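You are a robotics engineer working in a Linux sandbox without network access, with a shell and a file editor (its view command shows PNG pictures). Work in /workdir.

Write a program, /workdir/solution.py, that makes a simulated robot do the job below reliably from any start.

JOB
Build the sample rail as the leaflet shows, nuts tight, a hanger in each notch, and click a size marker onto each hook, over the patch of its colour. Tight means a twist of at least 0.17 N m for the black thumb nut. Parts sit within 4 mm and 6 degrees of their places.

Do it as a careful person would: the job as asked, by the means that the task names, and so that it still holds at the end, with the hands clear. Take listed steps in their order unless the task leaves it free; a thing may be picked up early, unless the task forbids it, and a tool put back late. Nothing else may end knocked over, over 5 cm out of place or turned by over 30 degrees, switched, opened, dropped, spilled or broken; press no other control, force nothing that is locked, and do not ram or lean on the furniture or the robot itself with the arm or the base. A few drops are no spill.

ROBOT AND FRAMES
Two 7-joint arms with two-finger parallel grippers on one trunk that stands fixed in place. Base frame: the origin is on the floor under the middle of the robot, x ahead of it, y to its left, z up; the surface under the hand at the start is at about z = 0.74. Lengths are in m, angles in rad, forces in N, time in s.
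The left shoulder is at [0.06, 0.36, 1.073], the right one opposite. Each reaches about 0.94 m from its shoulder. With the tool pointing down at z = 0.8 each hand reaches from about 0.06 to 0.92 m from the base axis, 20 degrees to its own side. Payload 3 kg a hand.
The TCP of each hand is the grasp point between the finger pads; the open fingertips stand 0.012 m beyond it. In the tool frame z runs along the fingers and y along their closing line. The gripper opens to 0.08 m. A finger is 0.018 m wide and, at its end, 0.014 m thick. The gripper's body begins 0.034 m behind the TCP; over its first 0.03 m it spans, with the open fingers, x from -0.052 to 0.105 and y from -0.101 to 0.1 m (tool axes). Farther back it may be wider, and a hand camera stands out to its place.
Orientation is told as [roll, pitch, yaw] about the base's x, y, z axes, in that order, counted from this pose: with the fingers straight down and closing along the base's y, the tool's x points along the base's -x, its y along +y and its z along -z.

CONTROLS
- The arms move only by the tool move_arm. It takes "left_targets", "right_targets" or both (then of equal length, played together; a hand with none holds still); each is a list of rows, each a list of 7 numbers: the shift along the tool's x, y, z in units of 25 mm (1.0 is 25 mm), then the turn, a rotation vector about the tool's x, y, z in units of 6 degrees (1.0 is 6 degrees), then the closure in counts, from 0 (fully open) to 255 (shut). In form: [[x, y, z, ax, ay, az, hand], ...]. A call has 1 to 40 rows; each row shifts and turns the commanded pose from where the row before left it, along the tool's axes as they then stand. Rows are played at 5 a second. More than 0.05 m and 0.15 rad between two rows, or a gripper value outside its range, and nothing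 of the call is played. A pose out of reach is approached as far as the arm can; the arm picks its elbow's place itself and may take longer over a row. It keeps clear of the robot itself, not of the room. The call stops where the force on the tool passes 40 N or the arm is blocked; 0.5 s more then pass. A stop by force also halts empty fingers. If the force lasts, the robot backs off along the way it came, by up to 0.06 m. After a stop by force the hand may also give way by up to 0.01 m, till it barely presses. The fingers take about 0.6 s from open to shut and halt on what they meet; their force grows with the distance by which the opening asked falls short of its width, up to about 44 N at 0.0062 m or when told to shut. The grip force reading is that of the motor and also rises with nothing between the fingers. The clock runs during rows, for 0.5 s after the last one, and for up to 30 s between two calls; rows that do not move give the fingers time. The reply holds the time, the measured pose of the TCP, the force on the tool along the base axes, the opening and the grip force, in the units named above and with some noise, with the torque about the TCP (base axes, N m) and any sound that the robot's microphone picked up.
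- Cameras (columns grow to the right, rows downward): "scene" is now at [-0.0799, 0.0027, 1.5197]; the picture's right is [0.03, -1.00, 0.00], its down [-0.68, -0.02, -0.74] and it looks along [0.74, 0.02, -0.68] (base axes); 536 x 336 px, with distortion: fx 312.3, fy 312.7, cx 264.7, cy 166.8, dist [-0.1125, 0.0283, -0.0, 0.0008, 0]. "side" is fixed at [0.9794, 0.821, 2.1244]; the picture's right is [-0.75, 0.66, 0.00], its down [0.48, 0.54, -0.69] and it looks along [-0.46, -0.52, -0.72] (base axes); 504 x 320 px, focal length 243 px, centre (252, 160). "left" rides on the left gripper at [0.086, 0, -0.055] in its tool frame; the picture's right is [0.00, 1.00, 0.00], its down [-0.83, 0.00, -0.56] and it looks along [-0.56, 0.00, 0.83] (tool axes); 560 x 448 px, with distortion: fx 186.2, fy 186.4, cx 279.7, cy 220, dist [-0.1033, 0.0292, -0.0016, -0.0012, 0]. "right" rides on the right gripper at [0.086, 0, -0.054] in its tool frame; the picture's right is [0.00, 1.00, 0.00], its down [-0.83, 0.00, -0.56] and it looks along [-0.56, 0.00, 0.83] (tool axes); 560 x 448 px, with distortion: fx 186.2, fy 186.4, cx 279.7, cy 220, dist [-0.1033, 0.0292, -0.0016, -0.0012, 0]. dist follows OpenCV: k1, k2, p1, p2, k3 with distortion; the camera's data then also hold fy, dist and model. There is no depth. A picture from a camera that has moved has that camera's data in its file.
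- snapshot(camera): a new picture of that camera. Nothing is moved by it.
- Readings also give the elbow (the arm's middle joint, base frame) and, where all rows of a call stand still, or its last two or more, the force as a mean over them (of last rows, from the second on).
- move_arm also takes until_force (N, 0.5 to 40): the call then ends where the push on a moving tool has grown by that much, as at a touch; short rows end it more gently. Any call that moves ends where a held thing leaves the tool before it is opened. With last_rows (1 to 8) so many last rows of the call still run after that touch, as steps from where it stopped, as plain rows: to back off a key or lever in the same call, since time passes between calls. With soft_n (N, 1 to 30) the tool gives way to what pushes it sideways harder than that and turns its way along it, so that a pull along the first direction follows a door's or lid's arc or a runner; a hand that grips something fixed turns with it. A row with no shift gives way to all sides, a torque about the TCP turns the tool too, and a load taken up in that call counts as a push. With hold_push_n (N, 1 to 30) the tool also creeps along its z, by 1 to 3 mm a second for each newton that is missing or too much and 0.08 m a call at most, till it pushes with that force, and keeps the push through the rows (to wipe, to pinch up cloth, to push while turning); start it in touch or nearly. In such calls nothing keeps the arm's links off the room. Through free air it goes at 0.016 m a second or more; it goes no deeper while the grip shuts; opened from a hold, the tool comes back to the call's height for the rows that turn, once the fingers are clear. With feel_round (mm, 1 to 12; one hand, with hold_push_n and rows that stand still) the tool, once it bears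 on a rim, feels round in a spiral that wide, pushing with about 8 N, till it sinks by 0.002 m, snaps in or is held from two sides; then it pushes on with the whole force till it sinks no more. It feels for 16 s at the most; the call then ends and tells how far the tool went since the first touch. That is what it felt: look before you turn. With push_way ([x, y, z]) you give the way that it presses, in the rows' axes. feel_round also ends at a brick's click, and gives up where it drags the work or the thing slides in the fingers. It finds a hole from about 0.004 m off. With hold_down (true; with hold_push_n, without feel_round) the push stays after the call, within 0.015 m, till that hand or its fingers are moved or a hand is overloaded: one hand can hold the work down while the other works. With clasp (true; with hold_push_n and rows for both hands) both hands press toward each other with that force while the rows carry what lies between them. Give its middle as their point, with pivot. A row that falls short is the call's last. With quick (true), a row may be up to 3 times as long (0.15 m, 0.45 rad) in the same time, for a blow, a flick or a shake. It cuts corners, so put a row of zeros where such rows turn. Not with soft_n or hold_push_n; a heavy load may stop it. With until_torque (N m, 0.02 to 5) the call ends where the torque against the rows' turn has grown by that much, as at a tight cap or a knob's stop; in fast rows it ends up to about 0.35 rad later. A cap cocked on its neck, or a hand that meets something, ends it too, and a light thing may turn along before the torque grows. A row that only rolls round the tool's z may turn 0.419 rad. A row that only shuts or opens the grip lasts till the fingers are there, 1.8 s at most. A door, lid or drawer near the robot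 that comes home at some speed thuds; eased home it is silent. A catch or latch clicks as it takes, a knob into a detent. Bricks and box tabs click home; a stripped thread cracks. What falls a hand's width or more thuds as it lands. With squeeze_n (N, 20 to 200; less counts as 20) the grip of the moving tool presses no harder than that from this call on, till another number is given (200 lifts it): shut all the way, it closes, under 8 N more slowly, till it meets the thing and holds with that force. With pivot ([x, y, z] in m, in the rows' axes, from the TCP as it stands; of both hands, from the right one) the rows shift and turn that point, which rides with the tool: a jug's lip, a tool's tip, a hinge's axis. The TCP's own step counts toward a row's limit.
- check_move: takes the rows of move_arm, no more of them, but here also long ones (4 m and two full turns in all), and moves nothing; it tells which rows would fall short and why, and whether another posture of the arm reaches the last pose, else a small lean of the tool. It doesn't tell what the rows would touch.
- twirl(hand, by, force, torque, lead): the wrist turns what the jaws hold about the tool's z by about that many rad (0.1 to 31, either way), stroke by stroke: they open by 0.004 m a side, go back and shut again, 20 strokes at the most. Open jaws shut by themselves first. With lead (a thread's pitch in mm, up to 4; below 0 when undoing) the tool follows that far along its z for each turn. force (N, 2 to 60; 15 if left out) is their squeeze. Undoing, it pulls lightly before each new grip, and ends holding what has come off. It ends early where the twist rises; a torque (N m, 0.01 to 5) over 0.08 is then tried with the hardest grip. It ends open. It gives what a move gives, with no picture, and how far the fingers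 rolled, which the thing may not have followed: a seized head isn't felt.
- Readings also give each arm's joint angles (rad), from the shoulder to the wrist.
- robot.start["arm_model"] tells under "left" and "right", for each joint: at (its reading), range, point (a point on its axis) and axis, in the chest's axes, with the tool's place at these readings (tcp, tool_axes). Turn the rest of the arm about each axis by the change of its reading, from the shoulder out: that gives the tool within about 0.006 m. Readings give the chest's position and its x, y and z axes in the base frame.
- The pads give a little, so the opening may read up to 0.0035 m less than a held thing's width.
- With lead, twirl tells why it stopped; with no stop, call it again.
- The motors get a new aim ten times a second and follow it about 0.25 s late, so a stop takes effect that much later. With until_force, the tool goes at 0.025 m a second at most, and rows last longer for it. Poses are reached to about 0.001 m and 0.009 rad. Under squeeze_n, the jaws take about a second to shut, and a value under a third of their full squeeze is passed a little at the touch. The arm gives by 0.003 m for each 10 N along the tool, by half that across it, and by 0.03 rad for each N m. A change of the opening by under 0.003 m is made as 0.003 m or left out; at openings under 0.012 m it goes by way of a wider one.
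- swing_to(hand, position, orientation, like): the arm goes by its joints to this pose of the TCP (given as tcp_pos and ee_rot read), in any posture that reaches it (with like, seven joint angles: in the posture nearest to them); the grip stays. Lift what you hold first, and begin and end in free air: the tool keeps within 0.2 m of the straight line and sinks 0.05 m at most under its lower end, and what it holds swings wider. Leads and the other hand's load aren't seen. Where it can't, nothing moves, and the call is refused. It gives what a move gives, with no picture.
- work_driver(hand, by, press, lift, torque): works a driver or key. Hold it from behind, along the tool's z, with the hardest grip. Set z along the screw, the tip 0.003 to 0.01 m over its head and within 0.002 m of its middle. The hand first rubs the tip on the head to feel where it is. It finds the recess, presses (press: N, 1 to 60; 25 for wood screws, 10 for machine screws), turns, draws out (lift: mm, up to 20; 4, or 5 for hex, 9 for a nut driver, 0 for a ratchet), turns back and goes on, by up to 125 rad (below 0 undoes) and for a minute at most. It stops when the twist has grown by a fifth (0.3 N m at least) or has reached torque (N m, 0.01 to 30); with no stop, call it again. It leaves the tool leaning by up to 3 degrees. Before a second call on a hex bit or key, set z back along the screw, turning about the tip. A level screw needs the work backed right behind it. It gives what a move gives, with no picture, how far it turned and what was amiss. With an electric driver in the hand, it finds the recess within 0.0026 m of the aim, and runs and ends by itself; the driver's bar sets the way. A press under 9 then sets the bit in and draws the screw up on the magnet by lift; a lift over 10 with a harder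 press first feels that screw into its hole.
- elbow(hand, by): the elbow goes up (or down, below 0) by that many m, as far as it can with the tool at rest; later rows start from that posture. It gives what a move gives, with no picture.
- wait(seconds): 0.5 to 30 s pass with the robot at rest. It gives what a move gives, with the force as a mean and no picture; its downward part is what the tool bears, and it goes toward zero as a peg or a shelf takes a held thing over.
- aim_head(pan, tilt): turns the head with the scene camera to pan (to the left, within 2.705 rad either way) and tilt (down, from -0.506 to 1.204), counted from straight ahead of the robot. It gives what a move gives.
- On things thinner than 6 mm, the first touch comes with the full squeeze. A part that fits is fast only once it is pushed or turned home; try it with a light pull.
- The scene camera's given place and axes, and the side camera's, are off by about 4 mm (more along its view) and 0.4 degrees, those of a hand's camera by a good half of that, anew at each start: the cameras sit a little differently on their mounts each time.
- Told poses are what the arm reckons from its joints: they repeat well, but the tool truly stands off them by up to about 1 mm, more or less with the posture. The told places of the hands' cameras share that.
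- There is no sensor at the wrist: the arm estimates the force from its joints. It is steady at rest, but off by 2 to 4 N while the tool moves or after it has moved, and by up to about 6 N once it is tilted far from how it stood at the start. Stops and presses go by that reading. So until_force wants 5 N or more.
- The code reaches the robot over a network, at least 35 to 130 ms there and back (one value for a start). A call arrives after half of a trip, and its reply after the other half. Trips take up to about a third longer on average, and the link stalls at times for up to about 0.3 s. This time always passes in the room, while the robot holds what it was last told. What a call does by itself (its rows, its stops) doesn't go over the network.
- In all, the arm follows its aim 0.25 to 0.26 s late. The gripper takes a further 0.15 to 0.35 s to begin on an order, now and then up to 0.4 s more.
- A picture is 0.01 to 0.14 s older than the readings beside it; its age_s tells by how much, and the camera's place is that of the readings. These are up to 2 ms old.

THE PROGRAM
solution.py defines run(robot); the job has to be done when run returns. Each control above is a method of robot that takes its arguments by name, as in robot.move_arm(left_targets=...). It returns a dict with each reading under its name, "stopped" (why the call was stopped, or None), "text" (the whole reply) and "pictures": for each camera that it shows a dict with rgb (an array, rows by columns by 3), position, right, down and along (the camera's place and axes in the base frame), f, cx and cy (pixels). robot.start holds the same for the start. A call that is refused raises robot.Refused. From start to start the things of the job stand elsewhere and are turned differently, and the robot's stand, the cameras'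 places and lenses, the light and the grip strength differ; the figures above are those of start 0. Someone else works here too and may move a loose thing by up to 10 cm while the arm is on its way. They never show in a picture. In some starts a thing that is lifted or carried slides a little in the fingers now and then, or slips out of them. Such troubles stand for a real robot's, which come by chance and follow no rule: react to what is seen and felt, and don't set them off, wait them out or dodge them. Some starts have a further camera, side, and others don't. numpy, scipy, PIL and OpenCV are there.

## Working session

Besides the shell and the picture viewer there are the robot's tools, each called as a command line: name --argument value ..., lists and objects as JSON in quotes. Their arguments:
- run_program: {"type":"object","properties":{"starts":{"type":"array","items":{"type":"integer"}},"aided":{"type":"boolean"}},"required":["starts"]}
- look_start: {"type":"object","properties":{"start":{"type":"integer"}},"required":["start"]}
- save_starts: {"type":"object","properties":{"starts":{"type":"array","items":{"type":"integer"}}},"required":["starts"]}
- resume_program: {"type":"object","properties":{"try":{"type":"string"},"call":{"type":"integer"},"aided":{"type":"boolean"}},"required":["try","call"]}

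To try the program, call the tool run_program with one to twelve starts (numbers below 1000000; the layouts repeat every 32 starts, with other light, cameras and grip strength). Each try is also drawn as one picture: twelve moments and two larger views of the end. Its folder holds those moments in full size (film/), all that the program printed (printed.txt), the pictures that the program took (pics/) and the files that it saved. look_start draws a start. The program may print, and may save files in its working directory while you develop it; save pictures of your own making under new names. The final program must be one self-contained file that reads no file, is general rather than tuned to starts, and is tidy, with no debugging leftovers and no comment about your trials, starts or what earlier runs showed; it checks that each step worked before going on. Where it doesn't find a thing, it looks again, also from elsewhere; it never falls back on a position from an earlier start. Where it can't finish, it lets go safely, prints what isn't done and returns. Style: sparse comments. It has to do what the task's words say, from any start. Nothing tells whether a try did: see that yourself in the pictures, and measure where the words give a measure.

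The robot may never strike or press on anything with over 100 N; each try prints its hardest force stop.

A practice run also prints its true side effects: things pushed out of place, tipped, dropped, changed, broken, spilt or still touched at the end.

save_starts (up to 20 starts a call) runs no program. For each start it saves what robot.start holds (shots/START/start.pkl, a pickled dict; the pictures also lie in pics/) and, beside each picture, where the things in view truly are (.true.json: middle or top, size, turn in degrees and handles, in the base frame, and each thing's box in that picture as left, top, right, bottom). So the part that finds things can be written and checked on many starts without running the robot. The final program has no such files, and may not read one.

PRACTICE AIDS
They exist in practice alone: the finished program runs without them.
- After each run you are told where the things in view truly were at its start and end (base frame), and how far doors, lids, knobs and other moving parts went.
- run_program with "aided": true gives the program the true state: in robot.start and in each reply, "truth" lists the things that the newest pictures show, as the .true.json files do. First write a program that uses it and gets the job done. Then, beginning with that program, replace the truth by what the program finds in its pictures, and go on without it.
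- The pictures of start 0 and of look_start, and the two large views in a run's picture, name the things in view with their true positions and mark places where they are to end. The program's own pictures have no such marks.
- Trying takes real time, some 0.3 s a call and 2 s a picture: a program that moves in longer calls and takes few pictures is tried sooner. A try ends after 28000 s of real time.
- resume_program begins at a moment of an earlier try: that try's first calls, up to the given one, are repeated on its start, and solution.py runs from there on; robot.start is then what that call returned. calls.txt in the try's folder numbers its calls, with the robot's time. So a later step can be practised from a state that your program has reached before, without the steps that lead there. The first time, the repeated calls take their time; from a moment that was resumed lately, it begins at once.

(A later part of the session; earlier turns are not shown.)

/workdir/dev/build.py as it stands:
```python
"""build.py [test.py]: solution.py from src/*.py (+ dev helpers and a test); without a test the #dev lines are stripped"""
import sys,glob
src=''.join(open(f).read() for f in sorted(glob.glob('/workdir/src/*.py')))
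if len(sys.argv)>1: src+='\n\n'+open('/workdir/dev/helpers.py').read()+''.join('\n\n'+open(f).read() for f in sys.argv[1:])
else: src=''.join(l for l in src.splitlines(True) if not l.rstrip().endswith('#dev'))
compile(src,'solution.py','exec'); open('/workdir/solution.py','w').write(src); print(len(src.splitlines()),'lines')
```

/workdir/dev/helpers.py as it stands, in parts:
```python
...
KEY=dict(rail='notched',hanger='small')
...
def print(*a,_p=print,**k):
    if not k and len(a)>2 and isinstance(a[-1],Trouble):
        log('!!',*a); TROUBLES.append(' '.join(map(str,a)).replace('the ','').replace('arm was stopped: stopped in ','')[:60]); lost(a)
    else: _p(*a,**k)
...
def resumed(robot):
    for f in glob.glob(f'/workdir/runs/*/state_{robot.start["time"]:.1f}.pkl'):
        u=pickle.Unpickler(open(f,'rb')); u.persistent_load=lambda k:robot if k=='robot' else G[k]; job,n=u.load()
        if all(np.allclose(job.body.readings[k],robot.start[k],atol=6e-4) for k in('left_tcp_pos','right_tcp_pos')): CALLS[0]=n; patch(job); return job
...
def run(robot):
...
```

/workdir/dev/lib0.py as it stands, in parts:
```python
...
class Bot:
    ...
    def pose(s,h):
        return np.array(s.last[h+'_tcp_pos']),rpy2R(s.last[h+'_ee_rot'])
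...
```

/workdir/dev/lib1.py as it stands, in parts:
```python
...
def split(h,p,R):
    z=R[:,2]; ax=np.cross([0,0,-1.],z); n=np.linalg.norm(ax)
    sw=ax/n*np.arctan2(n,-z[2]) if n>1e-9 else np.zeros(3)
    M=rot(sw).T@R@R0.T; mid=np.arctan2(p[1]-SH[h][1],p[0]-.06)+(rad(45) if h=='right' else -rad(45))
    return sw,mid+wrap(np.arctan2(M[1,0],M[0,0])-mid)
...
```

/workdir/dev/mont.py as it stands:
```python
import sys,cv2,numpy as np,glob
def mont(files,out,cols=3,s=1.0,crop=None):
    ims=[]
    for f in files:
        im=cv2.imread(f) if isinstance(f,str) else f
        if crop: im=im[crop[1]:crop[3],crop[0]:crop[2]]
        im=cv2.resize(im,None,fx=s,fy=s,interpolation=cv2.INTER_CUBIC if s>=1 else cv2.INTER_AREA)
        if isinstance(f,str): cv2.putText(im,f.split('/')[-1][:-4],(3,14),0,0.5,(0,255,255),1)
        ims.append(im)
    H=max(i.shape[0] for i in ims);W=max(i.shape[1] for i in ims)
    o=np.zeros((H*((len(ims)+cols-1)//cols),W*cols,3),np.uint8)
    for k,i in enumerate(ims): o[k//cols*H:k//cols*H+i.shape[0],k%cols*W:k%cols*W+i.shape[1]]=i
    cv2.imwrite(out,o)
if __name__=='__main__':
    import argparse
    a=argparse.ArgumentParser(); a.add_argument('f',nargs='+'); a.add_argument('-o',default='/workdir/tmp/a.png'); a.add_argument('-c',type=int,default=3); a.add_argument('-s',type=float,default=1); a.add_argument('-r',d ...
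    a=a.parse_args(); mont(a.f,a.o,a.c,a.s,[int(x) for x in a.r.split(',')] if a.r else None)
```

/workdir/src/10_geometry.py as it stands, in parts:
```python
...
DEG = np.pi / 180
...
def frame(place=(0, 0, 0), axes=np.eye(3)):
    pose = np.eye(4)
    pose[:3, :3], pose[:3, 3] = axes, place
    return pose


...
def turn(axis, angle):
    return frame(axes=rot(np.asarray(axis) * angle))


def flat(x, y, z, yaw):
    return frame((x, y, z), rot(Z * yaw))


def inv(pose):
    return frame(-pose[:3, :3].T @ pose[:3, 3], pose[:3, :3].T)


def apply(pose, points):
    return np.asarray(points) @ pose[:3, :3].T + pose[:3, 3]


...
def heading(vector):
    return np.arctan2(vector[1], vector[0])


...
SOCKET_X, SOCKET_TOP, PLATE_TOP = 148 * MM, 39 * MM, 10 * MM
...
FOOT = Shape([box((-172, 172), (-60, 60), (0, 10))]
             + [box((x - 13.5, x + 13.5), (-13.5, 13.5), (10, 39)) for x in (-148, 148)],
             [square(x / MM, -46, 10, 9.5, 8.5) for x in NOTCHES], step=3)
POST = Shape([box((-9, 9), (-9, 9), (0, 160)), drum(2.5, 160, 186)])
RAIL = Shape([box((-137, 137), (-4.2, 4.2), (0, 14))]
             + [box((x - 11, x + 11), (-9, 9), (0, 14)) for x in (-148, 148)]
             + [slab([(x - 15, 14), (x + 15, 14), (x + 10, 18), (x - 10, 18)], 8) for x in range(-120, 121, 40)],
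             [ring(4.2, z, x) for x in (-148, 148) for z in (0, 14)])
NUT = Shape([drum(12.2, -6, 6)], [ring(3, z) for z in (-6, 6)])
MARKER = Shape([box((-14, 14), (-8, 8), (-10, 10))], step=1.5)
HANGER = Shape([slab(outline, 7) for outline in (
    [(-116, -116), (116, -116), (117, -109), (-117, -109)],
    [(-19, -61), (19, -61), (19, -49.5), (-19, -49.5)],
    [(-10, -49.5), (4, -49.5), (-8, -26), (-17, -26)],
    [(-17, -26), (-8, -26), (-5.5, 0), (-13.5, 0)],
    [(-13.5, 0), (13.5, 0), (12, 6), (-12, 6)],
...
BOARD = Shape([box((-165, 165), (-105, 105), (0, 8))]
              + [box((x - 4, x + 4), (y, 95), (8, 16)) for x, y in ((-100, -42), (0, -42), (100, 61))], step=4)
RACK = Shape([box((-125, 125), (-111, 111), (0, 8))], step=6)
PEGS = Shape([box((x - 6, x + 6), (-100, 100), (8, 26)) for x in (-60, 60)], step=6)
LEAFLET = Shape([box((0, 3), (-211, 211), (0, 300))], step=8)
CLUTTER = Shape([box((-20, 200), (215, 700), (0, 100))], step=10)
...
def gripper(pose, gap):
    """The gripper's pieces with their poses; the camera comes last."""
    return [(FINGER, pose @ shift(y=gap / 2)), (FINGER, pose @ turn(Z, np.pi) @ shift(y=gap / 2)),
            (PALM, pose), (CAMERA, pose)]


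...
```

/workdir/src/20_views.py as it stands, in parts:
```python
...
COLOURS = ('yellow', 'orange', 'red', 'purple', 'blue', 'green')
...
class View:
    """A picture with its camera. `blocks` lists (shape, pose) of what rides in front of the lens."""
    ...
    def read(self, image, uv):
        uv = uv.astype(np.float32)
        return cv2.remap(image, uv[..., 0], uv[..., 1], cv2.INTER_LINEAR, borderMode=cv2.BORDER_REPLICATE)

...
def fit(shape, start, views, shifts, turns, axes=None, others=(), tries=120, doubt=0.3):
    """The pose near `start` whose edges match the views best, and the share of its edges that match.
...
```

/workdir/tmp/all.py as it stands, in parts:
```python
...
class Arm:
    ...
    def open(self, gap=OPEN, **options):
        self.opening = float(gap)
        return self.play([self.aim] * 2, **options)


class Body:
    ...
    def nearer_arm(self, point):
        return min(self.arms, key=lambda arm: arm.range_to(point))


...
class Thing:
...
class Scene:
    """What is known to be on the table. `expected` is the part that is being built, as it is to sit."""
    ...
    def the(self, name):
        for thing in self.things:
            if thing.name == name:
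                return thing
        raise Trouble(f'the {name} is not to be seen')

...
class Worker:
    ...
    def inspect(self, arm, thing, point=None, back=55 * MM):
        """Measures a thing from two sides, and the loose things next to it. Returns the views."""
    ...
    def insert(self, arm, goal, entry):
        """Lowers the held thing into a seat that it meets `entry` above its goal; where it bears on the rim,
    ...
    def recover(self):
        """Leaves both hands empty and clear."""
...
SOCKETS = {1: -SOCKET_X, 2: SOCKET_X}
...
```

resume_program --try "022_start233" --call 157 --aided true

```text
start 233: the program ran to its end; ended at 373 s after 41 calls; force stops 0; side effects: none; picture: runs/026_start233/film.png
truly, at the start (base frame, m): rail foot middle [0.748, -0.033, 0.759], turned -177.0 degrees; rail post middle [0.728, -0.243, 0.765], turned -96.0 degrees; rail post middle [0.723, -0.291, 0.765], turned -96.0 degrees; notched rail middle [0.775, -0.2, 0.765], turned -6.0 degrees; small hanger middle [0.702, 0.468, 0.812], turned 12.0 degrees; small hanger middle [0.71, 0.433, 0.812], turned 12.0 degrees; small hanger middle [0.717, 0.398, 0.812], turned 12.0 degrees; small hanger middle [0.725, 0.363, 0.812], turned 12.0 degrees; small hanger middle [0.733, 0.328, 0.812], turned 12.0 degrees; small hanger middle [0.741, 0.293, 0.812], turned 12.0 degrees; black thumb nut middle [0.879, -0.258, 0.754], turned 174.0 degrees; black thumb nut middle [0.874, -0.311, 0.754], turned 174.0 degrees; yellow size marker middle [0.664, -0.325, 0.756], turned 29.0 degrees; orange size marker middle [0.587, -0.323, 0.753], turned 153.0 degrees; red size marker middle [0.839, -0.361, 0.758], turned -6.0 degrees; purple size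 marker middle [0.857, -0.391, 0.756], turned 169.0 degrees
truly, at the end (base frame, m): rail foot middle [0.672, 0.041, 0.759], turned 93.0 degrees; rail post middle [0.679, -0.107, 0.842], turned 3.0 degrees; rail post middle [0.665, 0.189, 0.842], turned -87.0 degrees; notched rail middle [0.775, -0.2, 0.765], turned -6.0 degrees; small hanger middle [0.702, 0.468, 0.812], turned 12.0 degrees; small hanger middle [0.71, 0.433, 0.812], turned 12.0 degrees; small hanger middle [0.717, 0.398, 0.812], turned 12.0 degrees; small hanger middle [0.725, 0.363, 0.812], turned 12.0 degrees; small hanger middle [0.733, 0.328, 0.812], turned 12.0 degrees; small hanger middle [0.741, 0.293, 0.812], turned 12.0 degrees; black thumb nut middle [0.879, -0.258, 0.754], turned 174.0 degrees; black thumb nut middle [0.874, -0.311, 0.754], turned 174.0 degrees; yellow size marker middle [0.664, -0.325, 0.756], turned 29.0 degrees; orange size marker middle [0.587, -0.323, 0.753], turned 153.0 degrees; red size marker middle [0.839, -0.361, 0.758], turned -6.0 degrees; purple size marker middle [0.857, -0.391, 0.756], turned 169.0 degrees
```

```bash
cd /workdir && mkdir -p cases && cat > dev/case.py <<'EOF'
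"""recorded vision cases: records(run) -> list; Case(run,rec) or Case.load(name): .scene .views .overview .truth"""
import sys; sys.path.insert(0,'/workdir/dev')
from sv import *
import os,functools
SHAPES=dict(foot=FOOT,post=POST,rail=RAIL,nut=NUT,hanger=HANGER,board=BOARD,rack=RACK,pegs=PEGS,leaflet=LEAFLET,clutter=CLUTTER,**dict.fromkeys(COLOURS,MARKER)); KEY=dict(rail='notched',hanger='small')
def stream(f):
    f=open(f,'rb')
    try:
        while True: yield pickle.load(f)
    except (EOFError,pickle.UnpicklingError): return
def records(run): return list(stream(f'/workdir/runs/{run}/cases.pkl'))
@functools.lru_cache(4)
def truths(run):
    T=list(stream(f'/workdir/runs/{run}/truths.pkl')); return {p:t for c,p,cam,t in T}
@functools.lru_cache(4)
def pics(run): return [None]+sorted((f for f in glob.glob(f'/workdir/runs/{run}/pics/*.png') if not f.split('/')[-1].startswith('000')),key=lambda n:int(n.split('/')[-1].split('_')[0]))
class Case:
    def __init__(s,run,rec):
        s.run,s.rec=run,rec; ids=[p[0] for p in rec['pics']]+[rec['last']]*(rec['kind']=='survey')
        s.raw=[(json.load(open(pics(run)[k][:-4]+'.json')),open(pics(run)[k],'rb').read()) for k in ids]
        s.truth=list({(q['name'],*np.round(np.array(q['centre'])/.006)):q for k in ids for q in truths(run).get(k,[])}.values())
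    def save(s,name): pickle.dump(s.__dict__,open(f'/workdir/cases/{name}.pkl','wb'))
    @staticmethod
    def load(name):
        s=Case.__new__(Case); s.__dict__=pickle.load(open(name if '/' in name else f'/workdir/cases/{name}.pkl','rb')); return s
    def picture(s,k): return dict(s.raw[k][0],rgb=cv2.imdecode(np.frombuffer(s.raw[k][1],np.uint8),1)[:,:,::-1].copy())
    @functools.cached_property
    def views(s):
        V=[]
        for k,(_,side,gap) in enumerate(s.rec['pics']):
            mount,lens=s.rec['cams'][side]; v=View(s.picture(k),mount); v.tool=v.told@inv(lens); v.blocks=gripper(v.tool,gap)[:-1]; V.append(v)
        return V
    @property
    def overview(s): return View(s.picture(-1))
    def scene(s):
        S=Scene(); T=lambda t:t and Thing(t[0],SHAPES[t[0]],t[1].copy(),t[2]); r=s.rec
        S.things,S.front,S.patches,S.expected=[T(t) for t in r['things']],r['front'],r['patches'],T(r['expected']); return S
    def true(s,name,near=None):
        T=[q for q in s.truth if KEY.get(name,name) in q['name']]
        return T if near is None else min(T,key=lambda q:np.linalg.norm(near-np.array(q['centre'])),default=None)
    def cmp(s,t):
        q=s.true(t.name,t.centre); me=f'{t.name} {np.round(t.centre*1e3).astype(int).tolist()} y{heading(t.pose[:3,0])/DEG:.0f} t{np.arccos(np.clip(t.pose[2,2],-1,1))/DEG:.0f}'
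        return me+(f" err{np.round((t.centre-q['centre'])*1e3,1).tolist()} /y{q['yaw']:.0f} t{q['tilt']}" if q else '')
EOF
cat > tmp/c1.py <<'EOF'
import sys; sys.path.insert(0,'/workdir/dev')
from case import *
for run in('023_start226','024_start231','025_start255','026_start233'):
    print(run,[p.split('/')[-1] for p in pics(run)[1:3]],len(pics(run)))
    for k,r in enumerate(records(run)):
        c=Case(run,r); n=f"{run[-3:]}_{r['kind']}{k}"; c.save(n); print(' ',n,r.get('truth',{}).get('name'),r.get('truth',{}).get('centre'))
ims=[]
for n in('226','231','255'):
    c=Case.load(n+'_survey0'); ims+=[c.picture(k)['rgb'][:330,40:520,::-1] for k in(1,2,5)]
mont(ims,'/workdir/tmp/a.png',3)
EOF
python tmp/c1.py
```

```text
023_start226 ['109_left.png', '112_left.png'] 21
  226_survey0 None None
  226_close1 rail post [0.709, -0.06, 0.758]
  226_close2 rail post [0.75, -0.299, 0.765]
  226_close3 notched rail [0.795, -0.204, 0.765]
  226_close4 black thumb nut [0.904, -0.253, 0.754]
  226_close5 black thumb nut [0.807, -0.385, 0.754]
024_start231 ['198_left.png', '200_left.png'] 19
  231_survey0 None None
  231_close1 rail post [0.616, 0.125, 0.758]
  231_close2 notched rail [0.755, -0.202, 0.765]
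  231_close3 black thumb nut [0.861, -0.263, 0.754]
  231_close4 black thumb nut [0.668, -0.394, 0.748]
025_start255 ['210_left.png', '212_left.png'] 17
  255_survey0 None None
  255_close1 notched rail [0.701, -0.092, 0.758]
  255_close2 black thumb nut [0.865, -0.248, 0.754]
  255_close3 black thumb nut [0.865, -0.302, 0.754]
026_start233 ['194_left.png', '198_left.png'] 17
  233_survey0 None None
  233_close1 notched rail [0.775, -0.2, 0.765]
  233_close2 black thumb nut [0.879, -0.258, 0.754]
  233_close3 black thumb nut [0.874, -0.311, 0.754]
```

View /workdir/tmp/a.png

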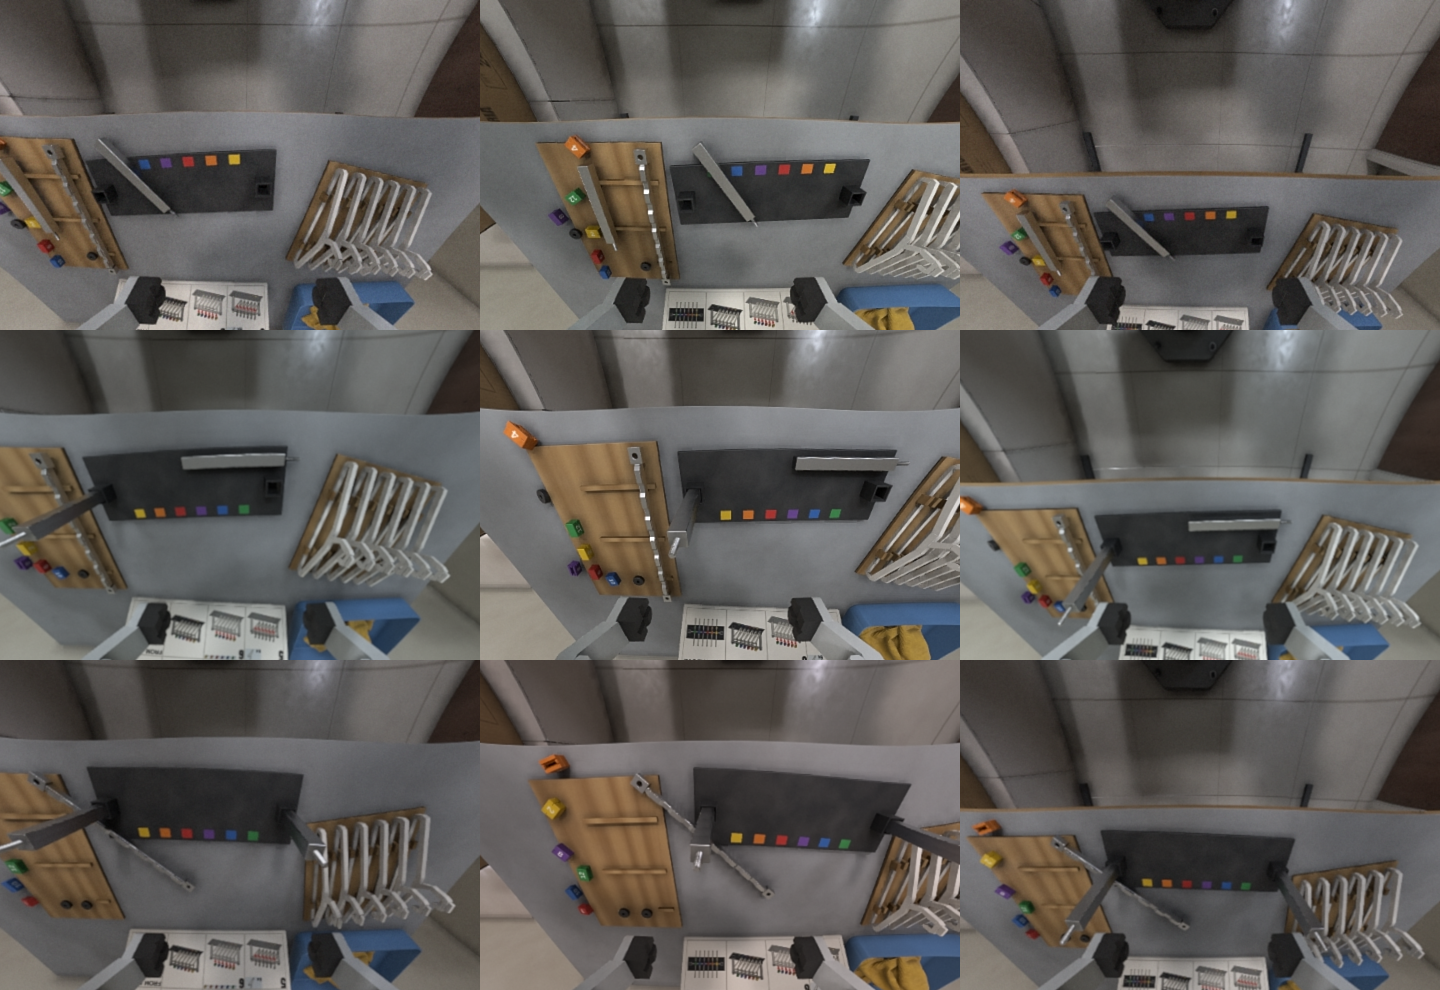

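```bash
cd /workdir; cat > tests/cap2.py <<'EOF'
def run(robot):
    J[0]=job=resumed(robot); job.recover(); foot=job.scene.the('foot'); p=foot.pose
    for n in SOCKETS:
        foot.pose=p; s=apply(p,(SOCKETS[n],0,SOCKET_TOP)); job.inspect(job.body.nearer_arm(s),foot,s)
EOF
python dev/build.py tests/cap2.py; cat > tmp/c2.py <<'EOF'
import sys; sys.path.insert(0,'/workdir/dev')
from case import *
for n,k in(('226',3),('231',2),('233',1),('255',1)):
    for c in(Case.load(n+'_survey0'),Case.load(f'{n}_close{k}')):
        q=c.true('rail')[0]; S=c.scene(); O=[(t.shape,t.pose) for t in S.things if t.name in('board','foot') or t.built]
        for V in([c.views[:4],c.views] if len(c.views)>2 else [c.views]):
            out=[]
            for a in(0,180,90,270):
                p,s=fit(RAIL,flat(*q['centre'],q['yaw']*DEG)@turn(X,a*DEG)@frame(-RAIL.middle),V,(2,2,1),(1,1,1),others=O); out.append(round(float(s),2))
            print(n,len(V),out)
EOF
python tmp/c2.py
```

```text
2232 lines
226 4 [0.51, 0.48, 0.43, 0.39]
226 9 [0.55, 0.47, 0.39, 0.38]
226 2 [0.71, 0.56, 0.34, 0.37]
231 4 [0.69, 0.55, 0.48, 0.43]
231 9 [0.69, 0.57, 0.42, 0.42]
231 2 [0.71, 0.6, 0.4, 0.39]
233 4 [0.56, 0.45, 0.38, 0.33]
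233 9 [0.57, 0.46, 0.35, 0.35]
233 2 [0.66, 0.6, 0.38, 0.33]
255 4 [0.58, 0.48, 0.44, 0.38]
255 9 [0.58, 0.48, 0.43, 0.39]
255 2 [0.74, 0.62, 0.44, 0.37]
```

resume_program --try "022_start226" --call 81 --aided true

```text
start 226: the program ran to its end; ended at 248 s after 16 calls; force stops 0; side effects: none; picture: runs/027_start226/film.png
truly, at the start (base frame, m): rail foot middle [0.72, 0.043, 0.759], turned -88.0 degrees; rail post middle [0.752, -0.251, 0.765], turned -92.0 degrees; rail post middle [0.75, -0.299, 0.765], turned -92.0 degrees; notched rail middle [0.795, -0.204, 0.765], turned -2.0 degrees; small hanger middle [0.829, 0.453, 0.812], turned -10.0 degrees; small hanger middle [0.823, 0.417, 0.812], turned -10.0 degrees; small hanger middle [0.816, 0.382, 0.812], turned -10.0 degrees; small hanger middle [0.81, 0.346, 0.812], turned -10.0 degrees; small hanger middle [0.803, 0.311, 0.812], turned -10.0 degrees; small hanger middle [0.797, 0.276, 0.812], turned -10.0 degrees; black thumb nut middle [0.904, -0.253, 0.754], turned 178.0 degrees; black thumb nut middle [0.807, -0.385, 0.754], turned -18.0 degrees; yellow size marker middle [0.8, -0.339, 0.756], turned -90.0 degrees; orange size marker middle [0.631, -0.304, 0.756], turned 37.0 degrees; red size marker middle [0.871, -0.359, 0.758], turned -2.0 degrees; purple size marker middle [0.768, -0.41, 0.75], turned -162.0 degrees
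truly, at the end (base frame, m): rail foot middle [0.721, 0.012, 0.759], turned -87.0 degrees; rail post middle [0.709, -0.06, 0.758], turned -54.0 degrees; rail post middle [0.75, -0.299, 0.765], turned -92.0 degrees; notched rail middle [0.795, -0.204, 0.765], turned -2.0 degrees; small hanger middle [0.829, 0.453, 0.812], turned -10.0 degrees; small hanger middle [0.823, 0.417, 0.812], turned -10.0 degrees; small hanger middle [0.816, 0.382, 0.812], turned -10.0 degrees; small hanger middle [0.81, 0.346, 0.812], turned -10.0 degrees; small hanger middle [0.803, 0.311, 0.812], turned -10.0 degrees; small hanger middle [0.797, 0.276, 0.812], turned -10.0 degrees; black thumb nut middle [0.904, -0.253, 0.754], turned 178.0 degrees; black thumb nut middle [0.807, -0.385, 0.754], turned -18.0 degrees; yellow size marker middle [0.8, -0.339, 0.756], turned -90.0 degrees; orange size marker middle [0.631, -0.304, 0.756], turned 37.0 degrees; red size marker middle [0.871, -0.359, 0.758], turned -2.0 degrees; purple size marker middle [0.768, -0.41, 0.75], turned -162.0 degrees
```

```bash
cd /workdir && ls && wc -l src/*.py && ls runs | tail -30 && ls cases
```

```text
cases
dev
pics
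runs
shots
solution.py
src
start0
tests
tmp
   248 src/10_geometry.py
   155 src/20_views.py
   207 src/25_finding.py
   186 src/30_arms.py
   265 src/40_scene.py
   420 src/50_handling.py
    97 src/60_foot.py
   463 src/70_job.py
  2041 total
020_start190
021_start192
021_start193
021_start203
021_start205
021_start206
021_start207
021_start208
021_start210
021_start211
021_start213
021_start215
021_start216
022_start226
022_start227
022_start229
022_start230
022_start231
022_start233
022_start236
022_start241
022_start250
022_start252
022_start253
022_start255
023_start226
024_start231
025_start255
026_start233
027_start226
226_close1.pkl
226_close2.pkl
226_close3.pkl
226_close4.pkl
226_close5.pkl
226_survey0.pkl
231_close1.pkl
231_close2.pkl
231_close3.pkl
231_close4.pkl
231_survey0.pkl
233_close1.pkl
233_close2.pkl
233_close3.pkl
233_survey0.pkl
255_close1.pkl
255_close2.pkl
255_close3.pkl
255_survey0.pkl
```

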